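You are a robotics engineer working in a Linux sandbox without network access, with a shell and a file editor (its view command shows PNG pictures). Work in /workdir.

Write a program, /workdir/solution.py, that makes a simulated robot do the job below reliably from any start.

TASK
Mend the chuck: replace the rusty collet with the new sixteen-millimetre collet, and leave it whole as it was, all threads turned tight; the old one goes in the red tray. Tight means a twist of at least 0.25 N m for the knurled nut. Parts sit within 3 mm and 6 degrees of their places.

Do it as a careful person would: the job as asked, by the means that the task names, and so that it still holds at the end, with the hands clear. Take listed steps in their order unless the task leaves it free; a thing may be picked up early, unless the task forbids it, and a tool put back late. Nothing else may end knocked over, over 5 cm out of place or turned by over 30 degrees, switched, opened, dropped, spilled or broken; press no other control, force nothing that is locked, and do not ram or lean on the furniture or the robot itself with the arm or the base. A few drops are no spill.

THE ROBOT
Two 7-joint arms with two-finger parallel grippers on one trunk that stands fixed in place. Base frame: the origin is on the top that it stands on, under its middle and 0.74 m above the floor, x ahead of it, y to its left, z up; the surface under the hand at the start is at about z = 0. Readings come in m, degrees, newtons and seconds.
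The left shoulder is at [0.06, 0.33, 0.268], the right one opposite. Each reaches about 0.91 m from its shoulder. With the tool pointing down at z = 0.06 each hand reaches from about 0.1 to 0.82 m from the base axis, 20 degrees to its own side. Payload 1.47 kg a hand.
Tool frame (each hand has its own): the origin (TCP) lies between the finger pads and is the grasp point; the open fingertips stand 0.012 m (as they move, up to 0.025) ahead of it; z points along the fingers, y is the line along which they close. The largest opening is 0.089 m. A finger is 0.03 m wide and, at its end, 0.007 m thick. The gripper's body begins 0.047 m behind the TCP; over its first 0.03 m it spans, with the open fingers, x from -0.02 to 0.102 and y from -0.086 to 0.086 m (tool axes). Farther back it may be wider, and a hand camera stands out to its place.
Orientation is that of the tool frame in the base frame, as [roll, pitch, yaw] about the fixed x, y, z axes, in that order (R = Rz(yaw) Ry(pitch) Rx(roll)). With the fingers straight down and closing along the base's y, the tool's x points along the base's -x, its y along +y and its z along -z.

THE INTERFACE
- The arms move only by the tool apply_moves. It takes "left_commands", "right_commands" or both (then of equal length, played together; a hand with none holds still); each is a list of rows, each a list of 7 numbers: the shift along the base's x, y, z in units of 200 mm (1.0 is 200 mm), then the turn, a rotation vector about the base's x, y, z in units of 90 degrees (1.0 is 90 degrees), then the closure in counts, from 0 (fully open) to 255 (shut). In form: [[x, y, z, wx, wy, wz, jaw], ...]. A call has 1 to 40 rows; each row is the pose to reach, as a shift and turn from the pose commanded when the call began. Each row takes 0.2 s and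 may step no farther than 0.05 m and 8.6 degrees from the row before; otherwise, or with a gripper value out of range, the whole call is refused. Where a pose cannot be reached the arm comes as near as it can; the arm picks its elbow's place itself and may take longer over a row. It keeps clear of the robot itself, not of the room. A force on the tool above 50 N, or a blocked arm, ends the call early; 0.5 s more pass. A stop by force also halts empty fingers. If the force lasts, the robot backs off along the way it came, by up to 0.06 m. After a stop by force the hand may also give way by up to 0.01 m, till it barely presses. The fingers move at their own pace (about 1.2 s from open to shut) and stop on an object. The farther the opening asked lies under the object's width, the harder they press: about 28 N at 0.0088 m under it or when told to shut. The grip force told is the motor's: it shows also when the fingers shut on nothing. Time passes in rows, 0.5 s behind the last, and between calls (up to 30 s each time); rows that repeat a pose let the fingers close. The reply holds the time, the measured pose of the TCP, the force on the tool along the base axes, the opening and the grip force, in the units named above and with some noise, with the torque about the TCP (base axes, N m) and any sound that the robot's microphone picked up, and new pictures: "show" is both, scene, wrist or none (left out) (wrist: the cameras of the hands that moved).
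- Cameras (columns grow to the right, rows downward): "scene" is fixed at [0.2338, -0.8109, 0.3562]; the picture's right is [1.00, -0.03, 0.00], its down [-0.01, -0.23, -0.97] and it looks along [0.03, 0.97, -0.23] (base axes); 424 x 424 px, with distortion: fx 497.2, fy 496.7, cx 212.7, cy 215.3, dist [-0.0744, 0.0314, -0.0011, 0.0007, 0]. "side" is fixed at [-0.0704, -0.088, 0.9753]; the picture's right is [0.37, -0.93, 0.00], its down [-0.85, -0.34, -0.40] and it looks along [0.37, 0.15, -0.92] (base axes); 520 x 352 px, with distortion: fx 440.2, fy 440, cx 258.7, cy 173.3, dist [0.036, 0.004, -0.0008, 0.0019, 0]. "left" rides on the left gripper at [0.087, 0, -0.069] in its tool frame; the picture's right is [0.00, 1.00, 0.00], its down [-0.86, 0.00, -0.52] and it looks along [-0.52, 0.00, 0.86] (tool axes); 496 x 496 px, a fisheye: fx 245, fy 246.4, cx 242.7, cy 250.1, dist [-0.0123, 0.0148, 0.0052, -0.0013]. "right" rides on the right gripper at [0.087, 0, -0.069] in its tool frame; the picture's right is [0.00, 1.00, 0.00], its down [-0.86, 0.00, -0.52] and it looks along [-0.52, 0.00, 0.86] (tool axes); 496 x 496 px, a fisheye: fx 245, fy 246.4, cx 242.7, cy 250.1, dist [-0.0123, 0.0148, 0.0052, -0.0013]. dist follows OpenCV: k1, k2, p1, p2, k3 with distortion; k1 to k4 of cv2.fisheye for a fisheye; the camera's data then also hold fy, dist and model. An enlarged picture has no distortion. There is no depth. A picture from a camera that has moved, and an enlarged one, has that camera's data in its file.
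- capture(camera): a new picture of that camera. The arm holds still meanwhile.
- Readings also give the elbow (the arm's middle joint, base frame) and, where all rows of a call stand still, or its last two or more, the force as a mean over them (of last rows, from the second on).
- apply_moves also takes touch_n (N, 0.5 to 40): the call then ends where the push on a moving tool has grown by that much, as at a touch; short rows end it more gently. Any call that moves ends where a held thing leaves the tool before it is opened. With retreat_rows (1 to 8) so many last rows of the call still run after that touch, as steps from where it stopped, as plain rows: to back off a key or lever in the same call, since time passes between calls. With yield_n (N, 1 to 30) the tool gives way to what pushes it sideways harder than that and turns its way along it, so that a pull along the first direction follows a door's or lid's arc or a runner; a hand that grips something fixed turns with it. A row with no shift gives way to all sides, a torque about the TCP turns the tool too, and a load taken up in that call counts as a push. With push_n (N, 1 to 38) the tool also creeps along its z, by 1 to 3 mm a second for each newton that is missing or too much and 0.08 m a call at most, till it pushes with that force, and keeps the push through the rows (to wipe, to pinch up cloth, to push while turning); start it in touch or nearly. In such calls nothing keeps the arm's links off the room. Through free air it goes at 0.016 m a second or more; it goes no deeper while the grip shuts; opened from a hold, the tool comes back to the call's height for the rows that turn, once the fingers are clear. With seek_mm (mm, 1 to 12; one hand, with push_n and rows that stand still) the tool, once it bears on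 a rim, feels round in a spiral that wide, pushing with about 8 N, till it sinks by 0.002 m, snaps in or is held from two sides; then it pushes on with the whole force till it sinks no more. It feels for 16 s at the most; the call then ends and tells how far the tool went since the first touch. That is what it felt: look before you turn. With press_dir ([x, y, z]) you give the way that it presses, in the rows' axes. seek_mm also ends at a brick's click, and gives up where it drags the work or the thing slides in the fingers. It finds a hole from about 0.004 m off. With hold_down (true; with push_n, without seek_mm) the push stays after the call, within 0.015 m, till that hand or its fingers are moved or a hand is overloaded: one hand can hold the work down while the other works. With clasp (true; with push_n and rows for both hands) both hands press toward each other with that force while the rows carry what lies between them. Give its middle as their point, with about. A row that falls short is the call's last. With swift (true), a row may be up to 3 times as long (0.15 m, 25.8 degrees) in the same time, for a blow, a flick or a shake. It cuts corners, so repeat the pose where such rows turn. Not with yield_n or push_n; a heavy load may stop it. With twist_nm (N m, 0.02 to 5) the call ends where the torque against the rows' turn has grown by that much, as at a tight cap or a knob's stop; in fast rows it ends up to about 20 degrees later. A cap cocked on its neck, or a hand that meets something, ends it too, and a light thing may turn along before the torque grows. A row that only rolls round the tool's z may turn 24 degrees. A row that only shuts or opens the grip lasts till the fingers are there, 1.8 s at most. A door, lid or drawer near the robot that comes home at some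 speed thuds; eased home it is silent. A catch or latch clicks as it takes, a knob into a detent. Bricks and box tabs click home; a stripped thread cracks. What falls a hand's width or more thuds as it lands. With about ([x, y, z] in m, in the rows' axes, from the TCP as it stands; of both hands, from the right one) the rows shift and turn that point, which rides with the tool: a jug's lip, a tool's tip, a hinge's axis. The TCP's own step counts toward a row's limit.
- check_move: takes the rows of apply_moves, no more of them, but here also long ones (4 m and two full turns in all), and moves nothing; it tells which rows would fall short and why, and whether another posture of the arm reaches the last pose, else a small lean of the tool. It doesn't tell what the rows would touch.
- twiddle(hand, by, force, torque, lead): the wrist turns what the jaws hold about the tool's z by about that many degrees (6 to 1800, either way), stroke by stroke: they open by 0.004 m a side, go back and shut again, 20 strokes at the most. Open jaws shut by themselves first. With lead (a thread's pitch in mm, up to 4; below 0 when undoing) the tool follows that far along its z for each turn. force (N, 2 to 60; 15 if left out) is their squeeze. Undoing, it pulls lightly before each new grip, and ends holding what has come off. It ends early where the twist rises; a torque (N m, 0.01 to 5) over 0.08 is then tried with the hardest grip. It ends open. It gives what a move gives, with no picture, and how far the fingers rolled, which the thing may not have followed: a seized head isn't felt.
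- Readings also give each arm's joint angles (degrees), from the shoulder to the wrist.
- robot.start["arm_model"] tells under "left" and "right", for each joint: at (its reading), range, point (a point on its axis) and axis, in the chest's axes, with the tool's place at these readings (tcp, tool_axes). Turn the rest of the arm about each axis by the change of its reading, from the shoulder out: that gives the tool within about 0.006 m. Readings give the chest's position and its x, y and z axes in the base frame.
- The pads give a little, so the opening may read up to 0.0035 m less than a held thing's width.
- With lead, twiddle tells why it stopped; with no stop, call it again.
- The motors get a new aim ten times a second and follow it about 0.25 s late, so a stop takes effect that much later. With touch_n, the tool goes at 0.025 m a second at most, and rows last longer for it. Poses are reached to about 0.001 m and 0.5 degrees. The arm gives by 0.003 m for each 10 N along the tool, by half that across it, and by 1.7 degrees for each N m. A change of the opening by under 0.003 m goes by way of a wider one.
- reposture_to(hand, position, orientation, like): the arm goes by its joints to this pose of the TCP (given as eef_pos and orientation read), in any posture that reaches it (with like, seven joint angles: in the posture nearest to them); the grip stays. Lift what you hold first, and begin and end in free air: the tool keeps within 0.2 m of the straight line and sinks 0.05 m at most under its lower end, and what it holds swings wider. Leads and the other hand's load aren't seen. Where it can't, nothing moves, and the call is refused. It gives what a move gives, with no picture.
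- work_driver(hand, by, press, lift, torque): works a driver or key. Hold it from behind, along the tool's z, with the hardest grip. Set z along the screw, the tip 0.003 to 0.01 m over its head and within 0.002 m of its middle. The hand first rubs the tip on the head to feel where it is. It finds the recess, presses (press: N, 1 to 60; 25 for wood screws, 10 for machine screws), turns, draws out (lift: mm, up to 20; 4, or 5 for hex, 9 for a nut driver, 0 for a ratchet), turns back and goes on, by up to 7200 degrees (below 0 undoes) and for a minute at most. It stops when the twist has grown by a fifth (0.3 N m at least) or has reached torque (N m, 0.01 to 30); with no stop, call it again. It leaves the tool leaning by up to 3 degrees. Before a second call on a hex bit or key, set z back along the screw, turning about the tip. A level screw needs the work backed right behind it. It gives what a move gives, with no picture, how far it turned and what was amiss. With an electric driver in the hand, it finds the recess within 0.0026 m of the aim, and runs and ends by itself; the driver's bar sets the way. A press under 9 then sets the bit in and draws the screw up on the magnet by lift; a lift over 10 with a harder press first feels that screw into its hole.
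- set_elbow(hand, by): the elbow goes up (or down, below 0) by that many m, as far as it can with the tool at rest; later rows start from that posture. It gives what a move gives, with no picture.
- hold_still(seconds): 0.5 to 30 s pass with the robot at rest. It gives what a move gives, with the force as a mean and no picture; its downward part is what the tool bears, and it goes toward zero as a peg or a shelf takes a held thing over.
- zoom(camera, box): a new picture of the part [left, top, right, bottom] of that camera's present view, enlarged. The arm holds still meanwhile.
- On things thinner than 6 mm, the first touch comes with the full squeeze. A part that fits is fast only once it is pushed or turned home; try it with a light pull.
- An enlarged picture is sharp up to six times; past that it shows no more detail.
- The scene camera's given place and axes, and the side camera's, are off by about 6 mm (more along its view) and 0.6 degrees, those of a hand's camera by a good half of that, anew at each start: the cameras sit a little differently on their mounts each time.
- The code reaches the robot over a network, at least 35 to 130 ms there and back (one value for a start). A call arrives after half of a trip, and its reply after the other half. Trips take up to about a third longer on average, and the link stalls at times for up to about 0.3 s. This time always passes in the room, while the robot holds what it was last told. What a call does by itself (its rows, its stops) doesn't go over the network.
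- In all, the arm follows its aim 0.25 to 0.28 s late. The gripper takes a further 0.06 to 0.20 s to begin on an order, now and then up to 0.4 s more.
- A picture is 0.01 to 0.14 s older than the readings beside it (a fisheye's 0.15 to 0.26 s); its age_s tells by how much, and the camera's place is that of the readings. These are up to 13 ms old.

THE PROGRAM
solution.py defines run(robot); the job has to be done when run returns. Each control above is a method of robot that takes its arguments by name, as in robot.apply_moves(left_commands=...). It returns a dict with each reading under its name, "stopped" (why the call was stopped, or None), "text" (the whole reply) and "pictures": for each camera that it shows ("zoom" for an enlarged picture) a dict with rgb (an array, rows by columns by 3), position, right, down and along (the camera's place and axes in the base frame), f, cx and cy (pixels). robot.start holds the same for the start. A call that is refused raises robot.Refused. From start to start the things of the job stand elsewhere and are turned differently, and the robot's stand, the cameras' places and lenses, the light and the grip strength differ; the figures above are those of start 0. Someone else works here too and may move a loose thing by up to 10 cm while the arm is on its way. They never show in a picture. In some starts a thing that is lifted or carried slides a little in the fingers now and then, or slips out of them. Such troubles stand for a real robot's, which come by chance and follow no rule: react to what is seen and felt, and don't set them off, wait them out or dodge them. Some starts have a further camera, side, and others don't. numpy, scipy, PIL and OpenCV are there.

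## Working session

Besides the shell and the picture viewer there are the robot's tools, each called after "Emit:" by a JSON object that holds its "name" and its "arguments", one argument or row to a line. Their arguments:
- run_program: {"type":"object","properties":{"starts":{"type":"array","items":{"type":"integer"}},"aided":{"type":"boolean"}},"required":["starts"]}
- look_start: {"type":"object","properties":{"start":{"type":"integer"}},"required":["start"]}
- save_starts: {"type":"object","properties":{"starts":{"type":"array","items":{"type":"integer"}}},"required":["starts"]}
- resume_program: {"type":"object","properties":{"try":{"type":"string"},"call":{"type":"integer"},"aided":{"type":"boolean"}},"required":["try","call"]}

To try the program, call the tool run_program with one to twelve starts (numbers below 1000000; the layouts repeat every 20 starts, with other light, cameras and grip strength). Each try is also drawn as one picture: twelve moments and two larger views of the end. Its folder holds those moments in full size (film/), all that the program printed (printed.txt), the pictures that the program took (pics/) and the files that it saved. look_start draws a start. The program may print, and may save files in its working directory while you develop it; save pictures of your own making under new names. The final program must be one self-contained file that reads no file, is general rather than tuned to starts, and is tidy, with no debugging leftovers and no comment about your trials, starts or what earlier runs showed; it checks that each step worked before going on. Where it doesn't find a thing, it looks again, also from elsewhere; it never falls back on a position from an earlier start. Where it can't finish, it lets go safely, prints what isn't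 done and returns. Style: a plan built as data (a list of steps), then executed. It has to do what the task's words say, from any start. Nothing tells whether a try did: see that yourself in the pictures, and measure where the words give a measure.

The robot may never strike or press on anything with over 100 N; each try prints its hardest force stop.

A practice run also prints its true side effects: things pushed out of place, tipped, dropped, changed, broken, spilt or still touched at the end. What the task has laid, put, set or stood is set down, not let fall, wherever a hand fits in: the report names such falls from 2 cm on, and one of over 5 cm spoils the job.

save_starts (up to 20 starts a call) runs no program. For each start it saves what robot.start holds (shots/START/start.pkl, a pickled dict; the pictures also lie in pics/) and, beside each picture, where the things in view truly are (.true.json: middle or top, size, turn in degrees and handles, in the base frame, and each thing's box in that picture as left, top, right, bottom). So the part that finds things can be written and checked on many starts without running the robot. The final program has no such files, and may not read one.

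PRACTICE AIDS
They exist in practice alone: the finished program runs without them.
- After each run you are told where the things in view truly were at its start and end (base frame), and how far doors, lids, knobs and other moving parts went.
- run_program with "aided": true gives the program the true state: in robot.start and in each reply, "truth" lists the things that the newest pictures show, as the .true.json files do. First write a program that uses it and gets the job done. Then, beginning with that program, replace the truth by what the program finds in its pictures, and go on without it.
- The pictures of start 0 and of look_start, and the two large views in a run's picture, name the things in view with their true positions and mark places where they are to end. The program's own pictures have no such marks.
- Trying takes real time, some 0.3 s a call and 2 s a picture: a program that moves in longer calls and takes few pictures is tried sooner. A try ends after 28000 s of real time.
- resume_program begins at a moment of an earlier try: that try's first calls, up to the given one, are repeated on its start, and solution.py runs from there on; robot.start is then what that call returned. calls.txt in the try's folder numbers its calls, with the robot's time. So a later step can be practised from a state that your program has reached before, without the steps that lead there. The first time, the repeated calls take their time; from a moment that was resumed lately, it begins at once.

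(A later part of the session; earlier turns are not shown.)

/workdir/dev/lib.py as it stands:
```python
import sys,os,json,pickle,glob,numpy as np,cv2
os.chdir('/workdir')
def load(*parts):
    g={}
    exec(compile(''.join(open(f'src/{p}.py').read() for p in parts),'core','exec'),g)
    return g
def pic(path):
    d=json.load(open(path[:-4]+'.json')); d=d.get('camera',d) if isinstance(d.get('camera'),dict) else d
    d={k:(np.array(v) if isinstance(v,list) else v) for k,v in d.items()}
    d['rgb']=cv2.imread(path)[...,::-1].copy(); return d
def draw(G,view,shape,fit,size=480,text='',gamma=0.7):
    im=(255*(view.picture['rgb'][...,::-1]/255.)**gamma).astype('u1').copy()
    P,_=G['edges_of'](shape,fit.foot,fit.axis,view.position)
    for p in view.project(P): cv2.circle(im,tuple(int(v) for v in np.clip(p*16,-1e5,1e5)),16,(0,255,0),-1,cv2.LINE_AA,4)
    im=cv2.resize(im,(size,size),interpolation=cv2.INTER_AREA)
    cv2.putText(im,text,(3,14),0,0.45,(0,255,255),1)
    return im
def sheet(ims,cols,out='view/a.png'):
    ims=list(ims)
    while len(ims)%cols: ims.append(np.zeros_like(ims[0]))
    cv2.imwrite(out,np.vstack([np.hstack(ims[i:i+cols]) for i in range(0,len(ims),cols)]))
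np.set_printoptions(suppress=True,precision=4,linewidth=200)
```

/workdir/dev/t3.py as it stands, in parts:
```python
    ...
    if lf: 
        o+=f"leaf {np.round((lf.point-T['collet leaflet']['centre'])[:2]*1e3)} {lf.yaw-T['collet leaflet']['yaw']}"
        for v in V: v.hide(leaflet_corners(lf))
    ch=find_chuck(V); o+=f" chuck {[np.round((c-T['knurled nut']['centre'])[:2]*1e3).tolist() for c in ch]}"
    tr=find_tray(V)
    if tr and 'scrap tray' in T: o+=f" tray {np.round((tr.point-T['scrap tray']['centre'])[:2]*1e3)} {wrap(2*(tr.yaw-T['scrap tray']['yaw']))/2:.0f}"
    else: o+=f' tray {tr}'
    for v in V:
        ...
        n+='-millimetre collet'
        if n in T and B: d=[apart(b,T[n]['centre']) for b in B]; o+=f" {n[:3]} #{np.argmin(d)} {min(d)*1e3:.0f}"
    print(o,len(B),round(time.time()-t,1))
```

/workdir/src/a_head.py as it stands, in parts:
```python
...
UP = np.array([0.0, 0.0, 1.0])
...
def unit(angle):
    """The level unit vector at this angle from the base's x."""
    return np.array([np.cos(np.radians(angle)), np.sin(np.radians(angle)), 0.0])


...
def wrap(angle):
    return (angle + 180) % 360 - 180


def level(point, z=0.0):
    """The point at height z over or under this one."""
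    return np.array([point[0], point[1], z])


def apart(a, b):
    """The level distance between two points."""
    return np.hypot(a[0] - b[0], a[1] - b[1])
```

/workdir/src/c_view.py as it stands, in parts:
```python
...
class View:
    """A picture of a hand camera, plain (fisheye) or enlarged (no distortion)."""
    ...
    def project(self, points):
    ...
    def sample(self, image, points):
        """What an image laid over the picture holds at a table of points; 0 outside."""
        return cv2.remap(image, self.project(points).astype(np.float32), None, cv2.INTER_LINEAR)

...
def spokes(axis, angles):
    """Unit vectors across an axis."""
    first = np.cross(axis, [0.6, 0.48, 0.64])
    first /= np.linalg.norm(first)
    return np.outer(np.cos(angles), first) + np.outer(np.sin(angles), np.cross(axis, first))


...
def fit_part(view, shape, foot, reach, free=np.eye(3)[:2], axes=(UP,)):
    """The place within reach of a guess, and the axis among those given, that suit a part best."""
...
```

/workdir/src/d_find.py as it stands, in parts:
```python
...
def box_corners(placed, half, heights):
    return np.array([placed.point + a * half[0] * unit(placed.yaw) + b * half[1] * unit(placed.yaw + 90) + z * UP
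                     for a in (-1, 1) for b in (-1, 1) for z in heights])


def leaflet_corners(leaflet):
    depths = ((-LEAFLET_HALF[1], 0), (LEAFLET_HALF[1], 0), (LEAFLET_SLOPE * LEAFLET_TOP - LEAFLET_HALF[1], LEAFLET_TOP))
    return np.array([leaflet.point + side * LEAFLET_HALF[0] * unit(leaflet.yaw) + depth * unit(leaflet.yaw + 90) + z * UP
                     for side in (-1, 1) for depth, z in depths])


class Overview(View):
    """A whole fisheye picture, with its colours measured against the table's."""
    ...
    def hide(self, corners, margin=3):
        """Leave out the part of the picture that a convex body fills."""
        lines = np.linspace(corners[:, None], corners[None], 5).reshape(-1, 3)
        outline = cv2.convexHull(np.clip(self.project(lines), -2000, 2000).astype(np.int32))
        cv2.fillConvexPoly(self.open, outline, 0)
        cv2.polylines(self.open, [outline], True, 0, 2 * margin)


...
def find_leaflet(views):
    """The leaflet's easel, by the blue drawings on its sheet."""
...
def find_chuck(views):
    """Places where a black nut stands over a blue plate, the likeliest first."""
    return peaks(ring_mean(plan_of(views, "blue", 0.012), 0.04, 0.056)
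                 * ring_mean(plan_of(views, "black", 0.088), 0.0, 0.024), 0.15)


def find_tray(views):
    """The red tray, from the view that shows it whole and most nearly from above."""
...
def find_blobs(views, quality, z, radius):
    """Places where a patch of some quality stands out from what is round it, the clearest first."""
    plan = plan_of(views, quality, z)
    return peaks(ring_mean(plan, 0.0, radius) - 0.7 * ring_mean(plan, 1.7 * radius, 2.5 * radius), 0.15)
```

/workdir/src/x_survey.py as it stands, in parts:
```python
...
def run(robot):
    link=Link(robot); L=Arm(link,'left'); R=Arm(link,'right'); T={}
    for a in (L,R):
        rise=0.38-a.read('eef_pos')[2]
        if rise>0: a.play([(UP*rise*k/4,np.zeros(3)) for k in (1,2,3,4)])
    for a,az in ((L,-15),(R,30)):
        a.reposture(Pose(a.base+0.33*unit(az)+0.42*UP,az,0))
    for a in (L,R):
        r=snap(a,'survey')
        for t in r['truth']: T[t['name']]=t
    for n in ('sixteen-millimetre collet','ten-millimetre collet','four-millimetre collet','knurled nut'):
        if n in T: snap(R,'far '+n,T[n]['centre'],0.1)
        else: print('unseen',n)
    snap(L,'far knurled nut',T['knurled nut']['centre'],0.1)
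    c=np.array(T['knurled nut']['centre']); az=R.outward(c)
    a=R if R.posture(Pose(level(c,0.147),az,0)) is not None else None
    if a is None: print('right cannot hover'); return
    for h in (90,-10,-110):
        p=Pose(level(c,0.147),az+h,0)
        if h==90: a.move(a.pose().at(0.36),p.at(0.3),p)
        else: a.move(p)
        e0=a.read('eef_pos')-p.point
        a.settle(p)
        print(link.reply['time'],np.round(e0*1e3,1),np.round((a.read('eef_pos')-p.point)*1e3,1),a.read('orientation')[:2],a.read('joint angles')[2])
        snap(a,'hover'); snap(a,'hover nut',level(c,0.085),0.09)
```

Emit:
{"name": "run_program", "arguments": {
  "starts": [20,24,27,8,31,12,33,14,16,17,39,10],
  "aided": true
}}

```text
start 20: the program ran to its end; ended at 32 s after 29 calls; force stops 0; side effects: none; picture: runs/013_start20/film.png
truly, at the start (base frame, m): sixteen-millimetre collet middle [0.418, -0.244, 0.021], turned -34.0 degrees; knurled nut middle [0.305, -0.11, 0.083], turned -90.0 degrees; rusty collet middle [0.305, -0.11, 0.072], turned -90.0 degrees; red tray top [0.184, 0.197, 0.004], turned -114.0 degrees; collet leaflet middle [0.536, 0.068, 0.133], turned -106.0 degrees; four-millimetre collet middle [0.29, -0.263, 0.029], turned -115.0 degrees; ten-millimetre collet middle [0.267, -0.312, 0.029], turned -98.0 degrees; collet block middle [0.263, -0.31, 0.01], turned -115.0 degrees; scrap tray middle [0.184, 0.197, 0.016], turned -114.0 degrees
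truly, at the end (base frame, m): sixteen-millimetre collet middle [0.418, -0.244, 0.021], turned -34.0 degrees; knurled nut middle [0.305, -0.11, 0.083], turned -90.0 degrees; rusty collet middle [0.305, -0.11, 0.072], turned -90.0 degrees; red tray top [0.184, 0.197, 0.004], turned -114.0 degrees; four-millimetre collet middle [0.29, -0.263, 0.029], turned -115.0 degrees; ten-millimetre collet middle [0.267, -0.312, 0.029], turned -98.0 degrees; collet block middle [0.263, -0.31, 0.01], turned -115.0 degrees; collet leaflet middle [0.536, 0.068, 0.133], turned -106.0 degrees; scrap tray middle [0.184, 0.197, 0.016], turned -114.0 degrees
18.6 [ 0.6 -2.5  1.3] [ 0.4 -0.3  0.1] [-1.798e+02 -1.000e-01] -10.1
25.3 [-1.1  0.6 -1.1] [-0.3 -1.  -0.1] [179.8   0. ] 7.1
32.0 [0.1 0.6 0.4] [ 0.2  0.7 -0.6] [-179.9   -0.4] 22.7

start 24: the program ran to its end; ended at 31 s after 29 calls; force stops 0; side effects: none; picture: runs/013_start24/film.png
truly, at the start (base frame, m): sixteen-millimetre collet middle [0.197, -0.4, 0.021], turned 55.0 degrees; knurled nut middle [0.305, -0.11, 0.083], turned -90.0 degrees; rusty collet middle [0.305, -0.11, 0.072], turned -90.0 degrees; red tray top [0.198, 0.15, 0.004], turned -104.0 degrees; collet leaflet middle [0.566, -0.047, 0.133], turned -91.0 degrees; four-millimetre collet middle [0.417, -0.218, 0.029], turned -90.0 degrees; ten-millimetre collet middle [0.417, -0.272, 0.029], turned -73.0 degrees; collet block middle [0.413, -0.272, 0.01], turned -90.0 degrees; scrap tray middle [0.198, 0.15, 0.016], turned -104.0 degrees
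truly, at the end (base frame, m): sixteen-millimetre collet middle [0.197, -0.4, 0.021], turned 55.0 degrees; knurled nut middle [0.305, -0.11, 0.083], turned -90.0 degrees; rusty collet middle [0.305, -0.11, 0.072], turned -90.0 degrees; red tray top [0.198, 0.15, 0.004], turned -104.0 degrees; four-millimetre collet middle [0.417, -0.218, 0.029], turned -90.0 degrees; ten-millimetre collet middle [0.417, -0.272, 0.029], turned -73.0 degrees; collet block middle [0.413, -0.272, 0.01], turned -90.0 degrees; collet leaflet middle [0.566, -0.047, 0.133], turned -91.0 degrees; scrap tray middle [0.198, 0.15, 0.016], turned -104.0 degrees
17.6 [-0.4 -0.7  0. ] [-0.2 -0.4  0. ] [179.9   0. ] -10.1
24.3 [ 0.5  0.5 -0.8] [ 0.3  0.4 -0.1] [-179.9    0.5] 6.6
31.1 [-0.2  0.5 -0.1] [-0.1  0.8  1. ] [-180.    0.] 21.8

start 27: the program ran to its end; ended at 23 s after 20 calls; force stops 0; side effects: none; picture: runs/013_start27/film.png
truly, at the start (base frame, m): sixteen-millimetre collet middle [0.26, -0.06, 0.021], turned 82.0 degrees; knurled nut middle [0.255, -0.16, 0.083], turned -90.0 degrees; rusty collet middle [0.255, -0.16, 0.072], turned -90.0 degrees; red tray top [0.221, 0.242, 0.004], turned -54.0 degrees; four-millimetre collet middle [0.294, -0.299, 0.029], turned -103.0 degrees; ten-millimetre collet middle [0.282, -0.352, 0.029], turned -86.0 degrees; collet block middle [0.279, -0.351, 0.01], turned -103.0 degrees; collet leaflet middle [0.518, -0.013, 0.133], turned -95.0 degrees; scrap tray middle [0.221, 0.242, 0.016], turned -54.0 degrees
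truly, at the end (base frame, m): sixteen-millimetre collet middle [0.26, -0.06, 0.021], turned 82.0 degrees; knurled nut middle [0.255, -0.16, 0.083], turned -90.0 degrees; rusty collet middle [0.255, -0.16, 0.072], turned -90.0 degrees; red tray top [0.221, 0.242, 0.004], turned -54.0 degrees; four-millimetre collet middle [0.294, -0.299, 0.029], turned -103.0 degrees; ten-millimetre collet middle [0.282, -0.352, 0.029], turned -86.0 degrees; collet block middle [0.279, -0.351, 0.01], turned -103.0 degrees; collet leaflet middle [0.518, -0.013, 0.133], turned -95.0 degrees; scrap tray middle [0.221, 0.242, 0.016], turned -54.0 degrees
14.9 [ 0.1 -0.1 -0.3] [ 0.1 -0.1 -0.3] [-1.799e+02  1.000e-01] -12.8
18.7 [ 0.1  0.2 -0.2] [ 0.1  0.2 -0.2] [179.9   0. ] 8.2
22.4 [-0.3  0.1  0. ] [-0.3  0.1  0. ] [179.9  -0.2] 29.6

start 8: the program ran to its end; ended at 33 s after 28 calls; force stops 0; side effects: none; picture: runs/013_start8/film.png
truly, at the start (base frame, m): sixteen-millimetre collet middle [0.05, -0.209, 0.021], turned 44.0 degrees; knurled nut middle [0.209, 0.06, 0.083], turned -135.0 degrees; rusty collet middle [0.209, 0.06, 0.072], turned -135.0 degrees; red tray top [0.378, 0.389, 0.004], turned -130.0 degrees; collet leaflet middle [0.522, 0.037, 0.133], turned -125.0 degrees; scrap tray middle [0.378, 0.389, 0.016], turned -130.0 degrees; four-millimetre collet middle [0.192, -0.065, 0.029], turned -110.0 degrees
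truly, at the end (base frame, m): sixteen-millimetre collet middle [0.05, -0.209, 0.021], turned 44.0 degrees; knurled nut middle [0.209, 0.06, 0.083], turned -135.0 degrees; rusty collet middle [0.209, 0.06, 0.072], turned -135.0 degrees; red tray top [0.378, 0.389, 0.004], turned -130.0 degrees; four-millimetre collet middle [0.192, -0.065, 0.029], turned -110.0 degrees; ten-millimetre collet middle [0.173, -0.116, 0.029], turned -93.0 degrees; collet block middle [0.17, -0.114, 0.01], turned -110.0 degrees; collet leaflet middle [0.522, 0.037, 0.133], turned -125.0 degrees; scrap tray middle [0.378, 0.389, 0.016], turned -130.0 degrees
20.9 [ 1.4 -1.8 -0.8] [ 0.7  0.6 -0.7] [179.7   0. ] 11.4
25.8 [-0.7 -0.3  1.1] [ 0.1 -0.3 -0.1] [179.9  -0.3] 16.2
32.7 [-0.4  1.3 -0.1] [-0.7  0.3 -0.2] [-179.5    0. ] 21.3

start 31: the program ran to its end; ended at 9 s after 10 calls; force stops 0; side effects: none; picture: runs/013_start31/film.png
truly, at the start (base frame, m): sixteen-millimetre collet middle [0.173, -0.483, 0.021], turned -90.0 degrees; knurled nut middle [0.205, -0.16, 0.083], turned -90.0 degrees; rusty collet middle [0.205, -0.16, 0.072], turned -90.0 degrees; red tray top [0.175, 0.23, 0.004], turned -93.0 degrees; collet leaflet middle [0.471, -0.189, 0.133], turned -85.0 degrees; four-millimetre collet middle [0.301, -0.29, 0.029], turned -106.0 degrees
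truly, at the end (base frame, m): sixteen-millimetre collet middle [0.173, -0.483, 0.021], turned -90.0 degrees; knurled nut middle [0.205, -0.16, 0.083], turned -90.0 degrees; rusty collet middle [0.205, -0.16, 0.072], turned -90.0 degrees; red tray top [0.175, 0.23, 0.004], turned -93.0 degrees; collet leaflet middle [0.471, -0.189, 0.133], turned -85.0 degrees; four-millimetre collet middle [0.301, -0.29, 0.029], turned -106.0 degrees; ten-millimetre collet middle [0.286, -0.342, 0.029], turned -89.0 degrees
right cannot hover

start 12: the program ran to its end; ended at 29 s after 25 calls; force stops 0; side effects: none; picture: runs/013_start12/film.png
truly, at the start (base frame, m): sixteen-millimetre collet middle [0.319, -0.191, 0.021], turned -171.0 degrees; knurled nut middle [0.305, -0.11, 0.083], turned -90.0 degrees; rusty collet middle [0.305, -0.11, 0.072], turned -90.0 degrees; red tray top [0.166, 0.142, 0.004], turned -63.0 degrees; four-millimetre collet middle [0.387, -0.266, 0.029], turned -95.0 degrees; ten-millimetre collet middle [0.383, -0.32, 0.029], turned -78.0 degrees; collet block middle [0.379, -0.32, 0.01], turned -95.0 degrees; collet leaflet middle [0.526, 0.012, 0.133], turned -91.0 degrees; scrap tray middle [0.166, 0.142, 0.016], turned -63.0 degrees
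truly, at the end (base frame, m): sixteen-millimetre collet middle [0.319, -0.191, 0.021], turned -171.0 degrees; knurled nut middle [0.305, -0.11, 0.083], turned -90.0 degrees; rusty collet middle [0.305, -0.11, 0.072], turned -90.0 degrees; red tray top [0.166, 0.142, 0.004], turned -63.0 degrees; four-millimetre collet middle [0.387, -0.266, 0.029], turned -95.0 degrees; ten-millimetre collet middle [0.383, -0.32, 0.029], turned -78.0 degrees; collet leaflet middle [0.526, 0.012, 0.133], turned -91.0 degrees; collet block middle [0.379, -0.32, 0.01], turned -95.0 degrees; scrap tray middle [0.166, 0.142, 0.016], turned -63.0 degrees
17.9 [ 0.5 -0.6 -0.1] [ 0.2  0.3 -0.2] [-179.8    0. ] -9.2
22.9 [-0.3 -0.4 -1.1] [-0.1 -0.3  0.2] [-1.798e+02 -1.000e-01] 5.6
28.9 [ 0.  -0.6 -0.2] [-0.3  0.2 -0.1] [180.    0.3] 23.0

start 33: the program ran to its end; ended at 28 s after 26 calls; force stops 0; side effects: none; picture: runs/013_start33/film.png
truly, at the start (base frame, m): sixteen-millimetre collet middle [0.172, -0.171, 0.021], turned 168.0 degrees; knurled nut middle [0.305, -0.16, 0.083], turned -90.0 degrees; rusty collet middle [0.305, -0.16, 0.072], turned -90.0 degrees; red tray top [0.195, 0.098, 0.004], turned -113.0 degrees; ten-millimetre collet middle [0.322, -0.376, 0.029], turned -57.0 degrees; four-millimetre collet middle [0.307, -0.324, 0.029], turned -74.0 degrees; collet block middle [0.318, -0.377, 0.01], turned -74.0 degrees; collet leaflet middle [0.565, -0.079, 0.133], turned -110.0 degrees; scrap tray middle [0.195, 0.098, 0.016], turned -113.0 degrees
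truly, at the end (base frame, m): sixteen-millimetre collet middle [0.172, -0.171, 0.021], turned 168.0 degrees; knurled nut middle [0.305, -0.16, 0.083], turned -90.0 degrees; rusty collet middle [0.305, -0.16, 0.072], turned -90.0 degrees; red tray top [0.195, 0.098, 0.004], turned -113.0 degrees; four-millimetre collet middle [0.307, -0.324, 0.029], turned -74.0 degrees; ten-millimetre collet middle [0.322, -0.376, 0.029], turned -57.0 degrees; collet block middle [0.318, -0.377, 0.01], turned -74.0 degrees; collet leaflet middle [0.565, -0.079, 0.133], turned -110.0 degrees; scrap tray middle [0.195, 0.098, 0.016], turned -113.0 degrees
14.6 [ 2.2 -0.3  0.7] [-0.2  0.  -0.3] [ 1.798e+02 -1.000e-01] -15.1
21.2 [-2.4  0.1 -0.8] [0.1 0.3 0.5] [-179.9    0.2] 3.2
27.9 [-0.8 -0.5 -0.2] [-0.6 -0.4  0.8] [180.   0.] 23.0

start 14: the program ran to its end; ended at 29 s after 24 calls; force stops 0; side effects: none; picture: runs/013_start14/film.png
truly, at the start (base frame, m): sixteen-millimetre collet middle [0.235, -0.031, 0.021], turned 66.0 degrees; knurled nut middle [0.279, 0.131, 0.083], turned -135.0 degrees; rusty collet middle [0.279, 0.131, 0.072], turned -135.0 degrees; red tray top [0.499, 0.505, 0.004], turned -129.0 degrees; collet leaflet middle [0.559, 0.127, 0.133], turned -126.0 degrees; scrap tray middle [0.499, 0.505, 0.016], turned -129.0 degrees; four-millimetre collet middle [0.144, 0.157, 0.029], turned -125.0 degrees; ten-millimetre collet middle [0.113, 0.113, 0.029], turned -108.0 degrees
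truly, at the end (base frame, m): sixteen-millimetre collet middle [0.235, -0.031, 0.021], turned 66.0 degrees; knurled nut middle [0.279, 0.131, 0.083], turned -135.0 degrees; rusty collet middle [0.279, 0.131, 0.072], turned -135.0 degrees; red tray top [0.499, 0.505, 0.004], turned -129.0 degrees; four-millimetre collet middle [0.144, 0.157, 0.029], turned -125.0 degrees; ten-millimetre collet middle [0.113, 0.113, 0.029], turned -108.0 degrees; collet block middle [0.109, 0.115, 0.01], turned -125.0 degrees; collet leaflet middle [0.559, 0.127, 0.133], turned -126.0 degrees
unseen ten-millimetre collet
unseen four-millimetre collet
19.0 [ 0.5 -0.1 -0.4] [-0.7 -0.9 -0.1] [-180.    0.] 14.8
24.7 [2.  0.2 0.8] [-0.2 -0.1 -0.2] [180.   -0.3] 3.3
28.4 [ 0.1 -0.1 -0.3] [ 0.1 -0.1 -0.3] [-1.799e+02 -1.000e-01] -8.4

start 16: the program ran to its end; ended at 30 s after 26 calls; force stops 0; side effects: none; picture: runs/013_start16/film.png
truly, at the start (base frame, m): sixteen-millimetre collet middle [0.242, -0.286, 0.021], turned -70.0 degrees; knurled nut middle [0.205, -0.01, 0.083], turned -90.0 degrees; rusty collet middle [0.205, -0.01, 0.072], turned -90.0 degrees; red tray top [0.256, 0.332, 0.004], turned -101.0 degrees; collet leaflet middle [0.449, 0.229, 0.133], turned -91.0 degrees; ten-millimetre collet middle [0.178, -0.212, 0.029], turned -73.0 degrees; four-millimetre collet middle [0.177, -0.158, 0.029], turned -90.0 degrees; collet block middle [0.174, -0.212, 0.01], turned -90.0 degrees; scrap tray middle [0.256, 0.332, 0.016], turned -101.0 degrees
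truly, at the end (base frame, m): sixteen-millimetre collet middle [0.242, -0.286, 0.021], turned -70.0 degrees; knurled nut middle [0.205, -0.01, 0.083], turned -90.0 degrees; rusty collet middle [0.205, -0.01, 0.072], turned -90.0 degrees; red tray top [0.256, 0.332, 0.004], turned -101.0 degrees; four-millimetre collet middle [0.177, -0.158, 0.029], turned -90.0 degrees; ten-millimetre collet middle [0.178, -0.212, 0.029], turned -73.0 degrees; collet block middle [0.174, -0.212, 0.01], turned -90.0 degrees; collet leaflet middle [0.449, 0.229, 0.133], turned -91.0 degrees; scrap tray middle [0.256, 0.332, 0.016], turned -101.0 degrees
20.3 [-2.7 -2.1  2.8] [ 0.  -0.5 -0.2] [179.9   0. ] 4.4
25.1 [ 1.3  1.1 -0.3] [-0.4  0.  -0.2] [-180.    0.] 16.1
30.0 [-0.2 -0.2 -0.6] [-0.1  0.   0.4] [179.8  -0.2] 31.9

start 17: the program ran to its end; ended at 32 s after 30 calls; force stops 0; side effects: none; picture: runs/013_start17/film.png
truly, at the start (base frame, m): sixteen-millimetre collet middle [0.204, -0.44, 0.021], turned -83.0 degrees; knurled nut middle [0.205, -0.11, 0.083], turned -90.0 degrees; rusty collet middle [0.205, -0.11, 0.072], turned -90.0 degrees; red tray top [0.276, 0.225, 0.004], turned -106.0 degrees; collet leaflet middle [0.502, -0.05, 0.133], turned -86.0 degrees; four-millimetre collet middle [0.188, -0.235, 0.029], turned -88.0 degrees
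truly, at the end (base frame, m): sixteen-millimetre collet middle [0.204, -0.44, 0.021], turned -83.0 degrees; knurled nut middle [0.205, -0.11, 0.083], turned -90.0 degrees; rusty collet middle [0.205, -0.11, 0.072], turned -90.0 degrees; red tray top [0.276, 0.225, 0.004], turned -106.0 degrees; four-millimetre collet middle [0.188, -0.235, 0.029], turned -88.0 degrees; ten-millimetre collet middle [0.19, -0.289, 0.029], turned -71.0 degrees; collet block middle [0.186, -0.289, 0.01], turned -88.0 degrees; collet leaflet middle [0.502, -0.05, 0.133], turned -86.0 degrees; scrap tray middle [0.276, 0.225, 0.016], turned -106.0 degrees
18.5 [-3.5 -3.   3.5] [ 1.1  0.  -0.1] [-179.9    0. ] -5.6
25.2 [1.5 0.6 0.2] [-0.3 -0.5 -0.5] [180.   0.] 16.0
31.9 [-1.5  0.8  0.1] [ 0.4 -0.7 -0.1] [-179.6    0.3] 35.1

start 39: the program ran to its end; ended at 32 s after 29 calls; force stops 0; side effects: none; picture: runs/013_start39/film.png
truly, at the start (base frame, m): sixteen-millimetre collet middle [0.048, -0.211, 0.021], turned -17.0 degrees; knurled nut middle [0.205, -0.01, 0.083], turned -90.0 degrees; rusty collet middle [0.205, -0.01, 0.072], turned -90.0 degrees; red tray top [0.323, 0.347, 0.004], turned -100.0 degrees; collet leaflet middle [0.499, 0.024, 0.133], turned -76.0 degrees; four-millimetre collet middle [0.273, -0.179, 0.029], turned -76.0 degrees; ten-millimetre collet middle [0.286, -0.232, 0.029], turned -59.0 degrees; collet block middle [0.282, -0.233, 0.01], turned -76.0 degrees; scrap tray middle [0.323, 0.347, 0.016], turned -100.0 degrees
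truly, at the end (base frame, m): sixteen-millimetre collet middle [0.048, -0.211, 0.021], turned -17.0 degrees; knurled nut middle [0.205, -0.01, 0.083], turned -90.0 degrees; rusty collet middle [0.205, -0.01, 0.072], turned -90.0 degrees; red tray top [0.323, 0.347, 0.004], turned -100.0 degrees; four-millimetre collet middle [0.273, -0.179, 0.029], turned -76.0 degrees; ten-millimetre collet middle [0.286, -0.232, 0.029], turned -59.0 degrees; collet block middle [0.282, -0.233, 0.01], turned -76.0 degrees; collet leaflet middle [0.499, 0.024, 0.133], turned -76.0 degrees; scrap tray middle [0.323, 0.347, 0.016], turned -100.0 degrees
19.4 [ 2.  -1.6 -0.7] [ 0.   0.5 -0.2] [-180.    0.] 2.9
25.1 [-2.4 -0.3 -0.7] [-0.3  0.3  0.2] [-180.    0.] 15.3
31.8 [ 0.8 -0.6  1.2] [ 0.8 -0.4 -0.6] [-179.7    0. ] 30.8

start 10: the program ran to its end; ended at 32 s after 27 calls; force stops 0; side effects: none; picture: runs/013_start10/film.png
truly, at the start (base frame, m): sixteen-millimetre collet middle [0.39, -0.062, 0.021], turned -61.0 degrees; knurled nut middle [0.305, -0.01, 0.083], turned -90.0 degrees; rusty collet middle [0.305, -0.01, 0.072], turned -90.0 degrees; red tray top [0.226, 0.406, 0.004], turned -125.0 degrees; four-millimetre collet middle [0.332, -0.136, 0.029], turned -104.0 degrees; collet leaflet middle [0.547, 0.087, 0.133], turned -89.0 degrees; ten-millimetre collet middle [0.319, -0.189, 0.029], turned -87.0 degrees; collet block middle [0.315, -0.188, 0.01], turned -104.0 degrees; scrap tray middle [0.226, 0.406, 0.016], turned -125.0 degrees
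truly, at the end (base frame, m): sixteen-millimetre collet middle [0.39, -0.062, 0.021], turned -61.0 degrees; knurled nut middle [0.305, -0.01, 0.083], turned -90.0 degrees; rusty collet middle [0.305, -0.01, 0.072], turned -90.0 degrees; red tray top [0.226, 0.406, 0.004], turned -125.0 degrees; four-millimetre collet middle [0.332, -0.136, 0.029], turned -104.0 degrees; ten-millimetre collet middle [0.319, -0.189, 0.029], turned -87.0 degrees; collet block middle [0.315, -0.188, 0.01], turned -104.0 degrees; collet leaflet middle [0.547, 0.087, 0.133], turned -89.0 degrees; scrap tray middle [0.226, 0.406, 0.016], turned -125.0 degrees
20.4 [ 1.2 -0.9  1. ] [ 0.  -0.3 -0.1] [-179.8    0.2] 1.6
27.5 [-0.2 -0.8 -0.6] [-0.5  0.3 -0.5] [-179.9   -0.5] 8.8
31.5 [-0.4  0.   0.2] [-0.4  0.   0.2] [179.7   0.2] 15.7
```

```bash
cd /workdir && cat > dev/t4.py <<'E'
from lib import *
import time
G=load('a_head','b_arm','c_view','d_find'); globals().update({k:v for k,v in G.items() if not k.startswith('__')})
ims=[]
for f in sorted(glob.glob('runs/01[23]_*/log.pkl')):
    L=pickle.load(open(f,'rb')); T={t['name']:t for e in L for t in e['truth']}; t=time.time()
    V=[Overview(e['pic']) for e in L if e['tag']=='survey']
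    lf=find_leaflet(V); o=f.split('/')[1][4:]+' '
    if lf: 
        o+=f"leaf {np.round((lf.point-T['collet leaflet']['centre'])[:2]*1e3)} {lf.yaw-T['collet leaflet']['yaw']}"
        for v in V: v.hide(leaflet_corners(lf))
    ch=find_chuck(V); o+=f" chuck {[np.round((c-T['knurled nut']['centre'])[:2]*1e3).tolist() for c in ch]}"
    tr=find_tray(V)
    if tr and 'scrap tray' in T: o+=f" tray {np.round((tr.point-T['scrap tray']['centre'])[:2]*1e3)} {wrap(2*(tr.yaw-T['scrap tray']['yaw']))/2:.0f}"
    else: o+=f' tray {tr}'
    for v in V:
        if tr: v.hide(box_corners(tr,TRAY_HALF,(0,TRAY_TOP)))
    B=find_blobs(V[1:],'busy',0.03,0.017)
    for n in ('sixteen','ten','four'):
        n+='-millimetre collet'
        if n in T and B: d=[apart(b,T[n]['centre']) for b in B]; o+=f" {n[:3]} #{np.argmin(d)} {min(d)*1e3:.0f}"
    A=[];b=[]
    for e in L:
        if e['tag']=='hover nut':
            v=View(e['pic']); g=level(ch[0],0.069); fit=fit_part(v,NUT,g,0.015); ray=fit.foot+0.02*UP-v.position; ray/=np.linalg.norm(ray)
            fit=fit_part(v,NUT,fit.foot,0.002,np.vstack([spokes(ray,np.array([0,np.pi/2])),4*ray]))
            A.append(np.c_[np.eye(3)[:,:2],-e['axes']]); b.append(fit.foot-0.069*UP); o+=f' {fit.score:.2f}'
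    if A:
        x=np.linalg.lstsq(np.vstack(A),np.hstack(b),rcond=None)[0]; o+=f" cal {np.round((x[:2]-T['knurled nut']['centre'][:2])*1e3,2)} {np.round(x[2:]*1e3,1)} res {np.abs(np.vstack(A)@x-np.hstack(b)).max()*1e3:.2f}"
    print(o)
    v=V[1]; im=v.picture['rgb'][...,::-1].copy(); 
    for i,b in enumerate(B[:10]): p=v.project(b+0.03*UP).astype(int); cv2.circle(im,tuple(p),12,(0,255,0)); cv2.putText(im,str(i),tuple(p+10),0,0.4,(0,255,255))
    ims+= [im[:400],cv2.cvtColor((255*v.busy*v.open).astype('u1'),cv2.COLOR_GRAY2BGR)[:400]]
sheet(ims[:16],4)
E
python3 dev/t4.py
```

```text
start1  chuck [[3.0, 2.0]] tray [3. 3.] 0 six #0 1 ten #12 47 fou #25 38 0.64 0.62 0.72 cal [0.41 0.26] [-1.3  0.7  1.7] res 0.57
start10 leaf [1. 9.] -1.0 chuck [[3.0, 4.0]] tray [ 6. -1.] 1 six #2 6 ten #28 22 fou #33 24 0.63 0.63 0.65 cal [0.35 0.09] [0.4 3.6 1.8] res 0.28
start12  chuck [[1.0, 0.0]] tray [ 0. -3.] -0 six #0 1 ten #25 6 fou #38 17 0.62 0.61 0.68 cal [ 0.38 -0.05] [ 0.   0.5 -2.5] res 0.07
start14  chuck [[1.0, 3.0]] tray Placed(point=array([0.4994, 0.5084, 0.    ]), yaw=50.527549743652344) six #0 1 ten #19 11 fou #33 12 0.65 0.65 0.64 cal [0.46 0.27] [-1.4 -3.9  0.7] res 0.35
start16  chuck [[1.0, 0.0]] tray [5. 3.] -0 six #1 4 ten #22 12 fou #9 13 0.57 0.65 0.66 cal [ 0.14 -0.27] [ 1.6 -1.3  0.2] res 0.33
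start17  chuck [[-3.0, 6.0]] tray [-7.  1.] 0 six #16 4 ten #53 5 fou #23 36 0.58 0.62 0.70 cal [-0.35 -0.01] [ 0.6  0.9 -3.6] res 0.34
start20  chuck [[-1.0, 2.0]] tray [ 1. -2.] 0 six #0 3 ten #37 6 fou #36 29 0.63 0.63 0.69 cal [-0.17  0.41] [ 1.9  1.5 -3. ] res 0.37
start24 leaf [-2.  7.] -2.0 chuck [[-5.0, 8.0]] tray [-5. 10.] -0 six #2 5 ten #14 3 fou #28 21 0.64 0.65 0.70 cal [-0.38  0.02] [0.6 3.6 0.5] res 0.03
start27  chuck [[5.0, 4.0]] tray [5. 2.] 0 six #0 4 ten #40 4 fou #30 30 0.63 0.65 0.72 cal [0.4  0.34] [-1.9 -0.5  2.9] res 0.23
start31  chuck [[-1.0, 0.0]] tray Placed(point=array([0.1757, 0.2287, 0.    ]), yaw=87.70938110351562) six #29 39 ten #41 3 fou #38 32
start33  chuck [[-1.0, 2.0]] tray [ 1. -4.] 0 six #1 2 ten #30 7 fou #37 8 0.63 0.61 0.71 cal [ 0.37 -0.43] [ 0.9  1.7 -3. ] res 0.09
start39  chuck [[-5.0, -2.0]] tray [-8.  3.] 0 six #7 8 ten #14 10 fou #20 11 0.58 0.64 0.68 cal [-0.04 -0.42] [ 2.8 -2.1 -0.6] res 0.22
start8  chuck [[5.0, 6.0]] tray [4. 1.] 0 six #1 2 ten #3 9 fou #8 12 0.62 0.63 0.62 cal [ 0.11 -0.13] [-5.7 -1.7  2.6] res 0.26
```

View /workdir/view/a.png

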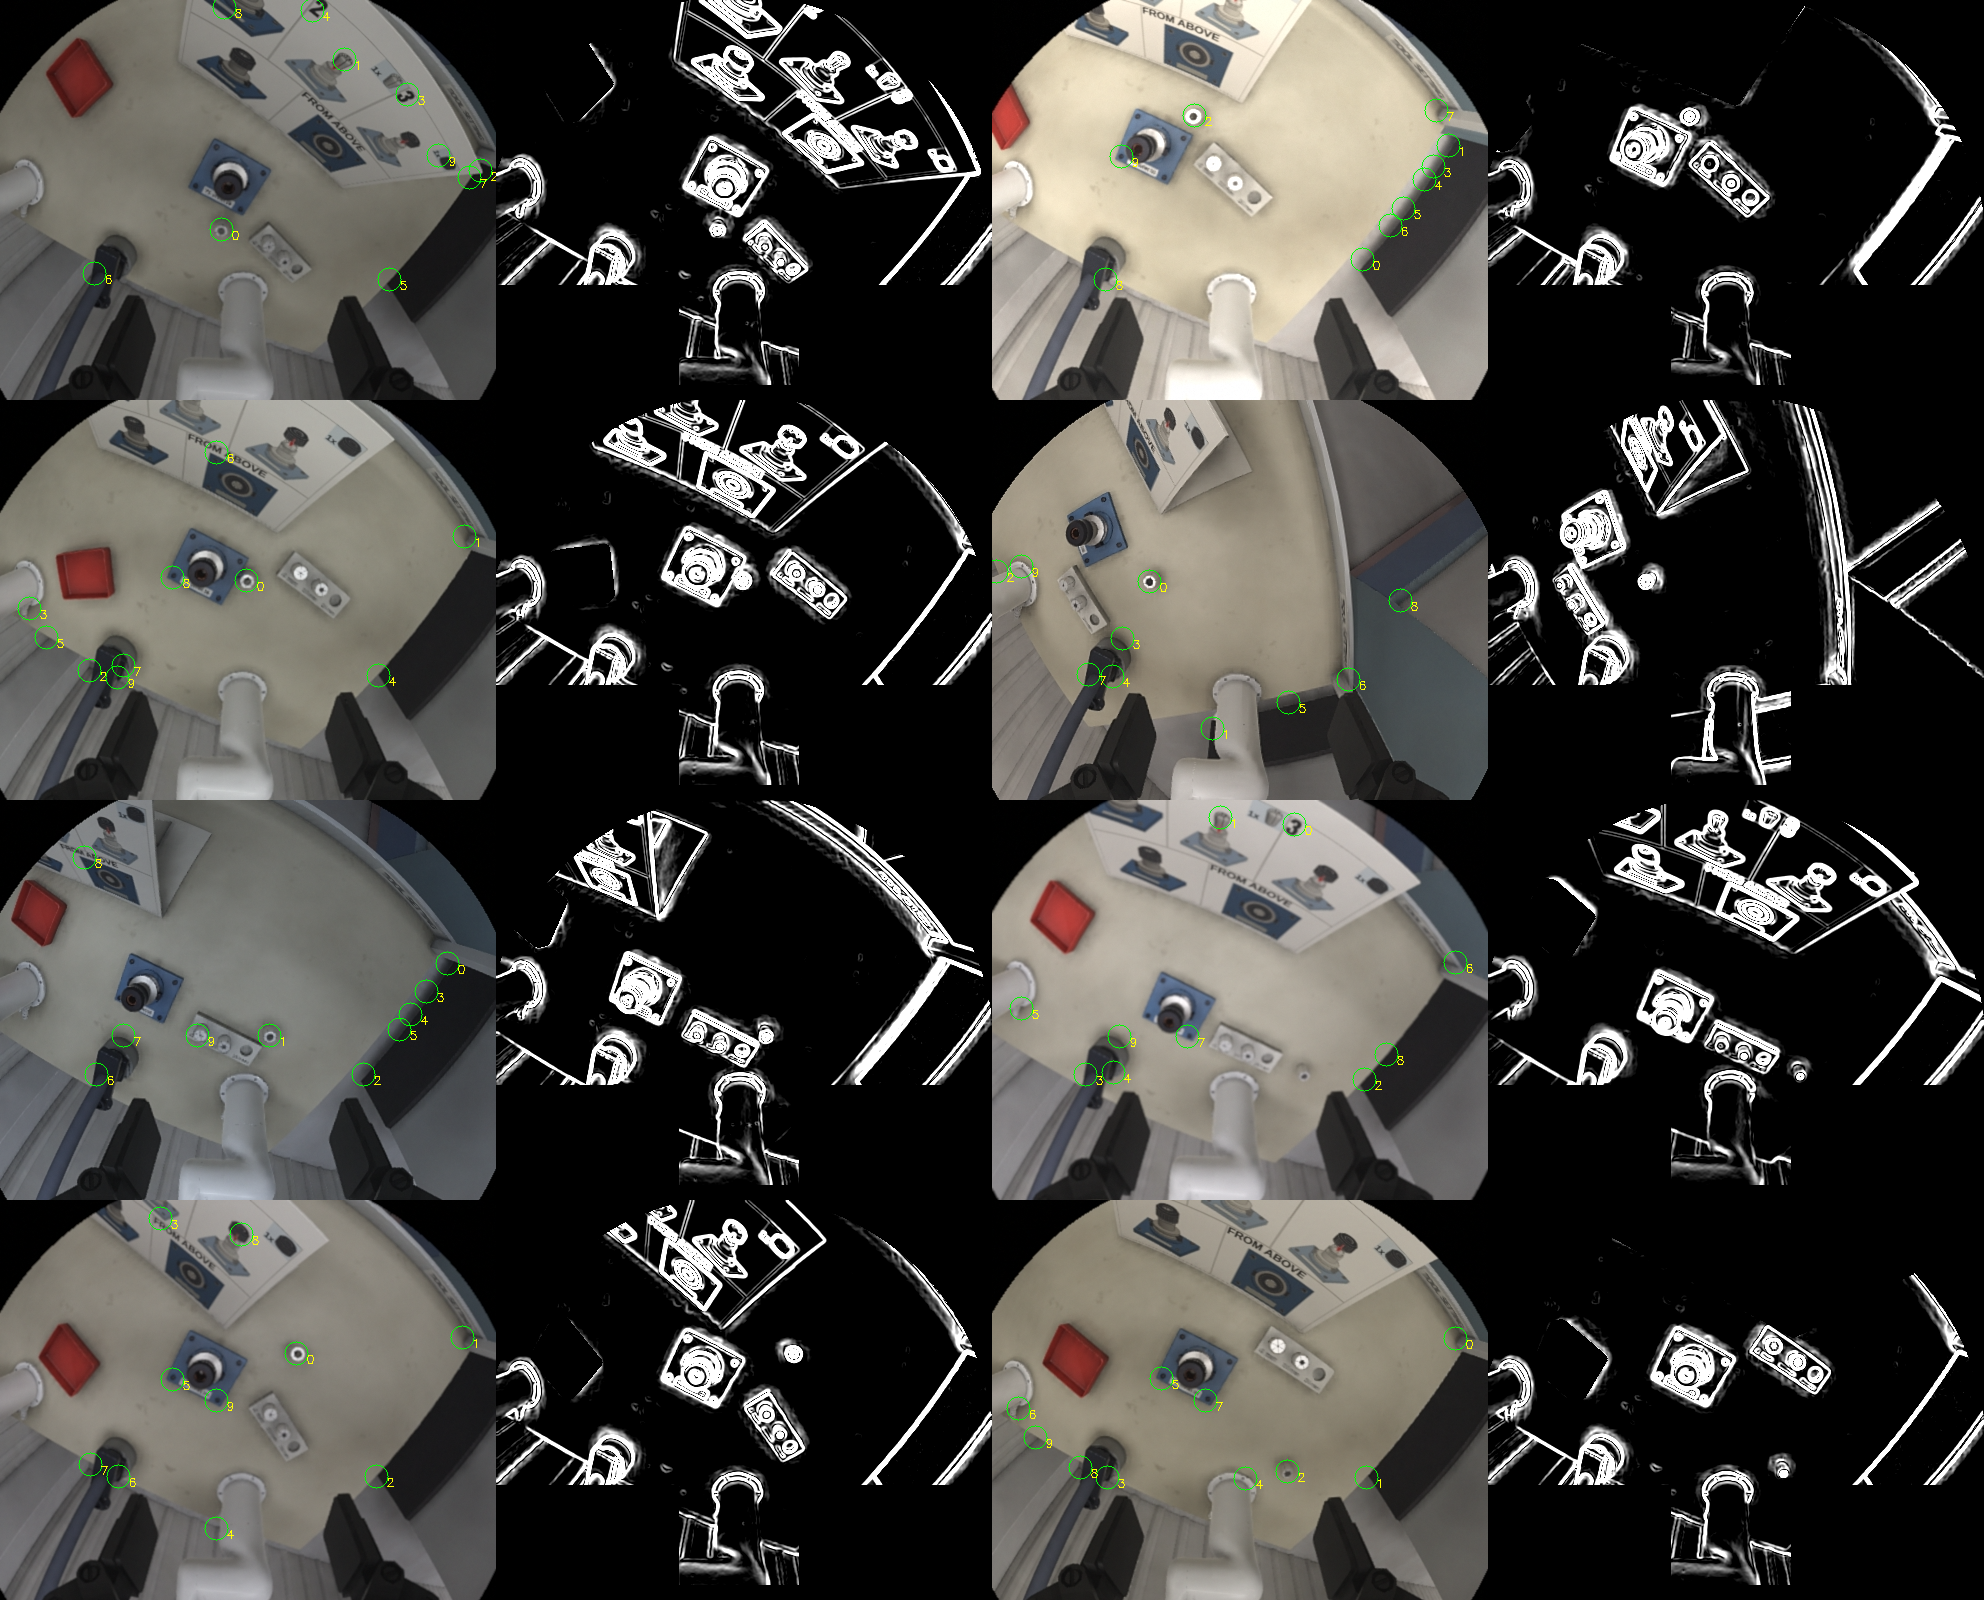

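```bash
cd /workdir && cat > dev/t5.py <<'E'
from lib import *
G=load('a_head','b_arm','c_view','d_find'); globals().update({k:v for k,v in G.items() if not k.startswith('__')})
ims=[]
for f in sorted(glob.glob('runs/01[23]_*/log.pkl'))[:8]:
    L=pickle.load(open(f,'rb')); T={t['name']:t for e in L for t in e['truth']}
    V=[Overview(e['pic']) for e in L if e['tag']=='survey']; t=T['collet leaflet']
    for v in V:
        U,Z=np.meshgrid(np.arange(-0.24,0.24,0.002),np.arange(0.29,-0.02,-0.002))
        X=level(t['centre'])+U[...,None]*unit(t['yaw'])+(-0.094+Z*0.53)[...,None]*unit(t['yaw']+90)+Z[...,None]*UP
        im=v.sample(v.picture['rgb'],X)[...,::-1].copy(); b=cv2.cvtColor((255*v.sample(v.blue*v.open,X)).astype('u1'),cv2.COLOR_GRAY2BGR)
        for z,bl,ba in LEAFLET_PRINT:
            for u in bl: cv2.circle(b,(int((u+.24)*500),int((.29-z)*500)),2,(0,0,255),-1)
            for u in ba: cv2.circle(b,(int((u+.24)*500),int((.29-z)*500)),2,(0,255,0),-1)
        ims+=[im,b]
sheet(ims,8)
E
python3 dev/t5.py
```

```text
(no output)
```

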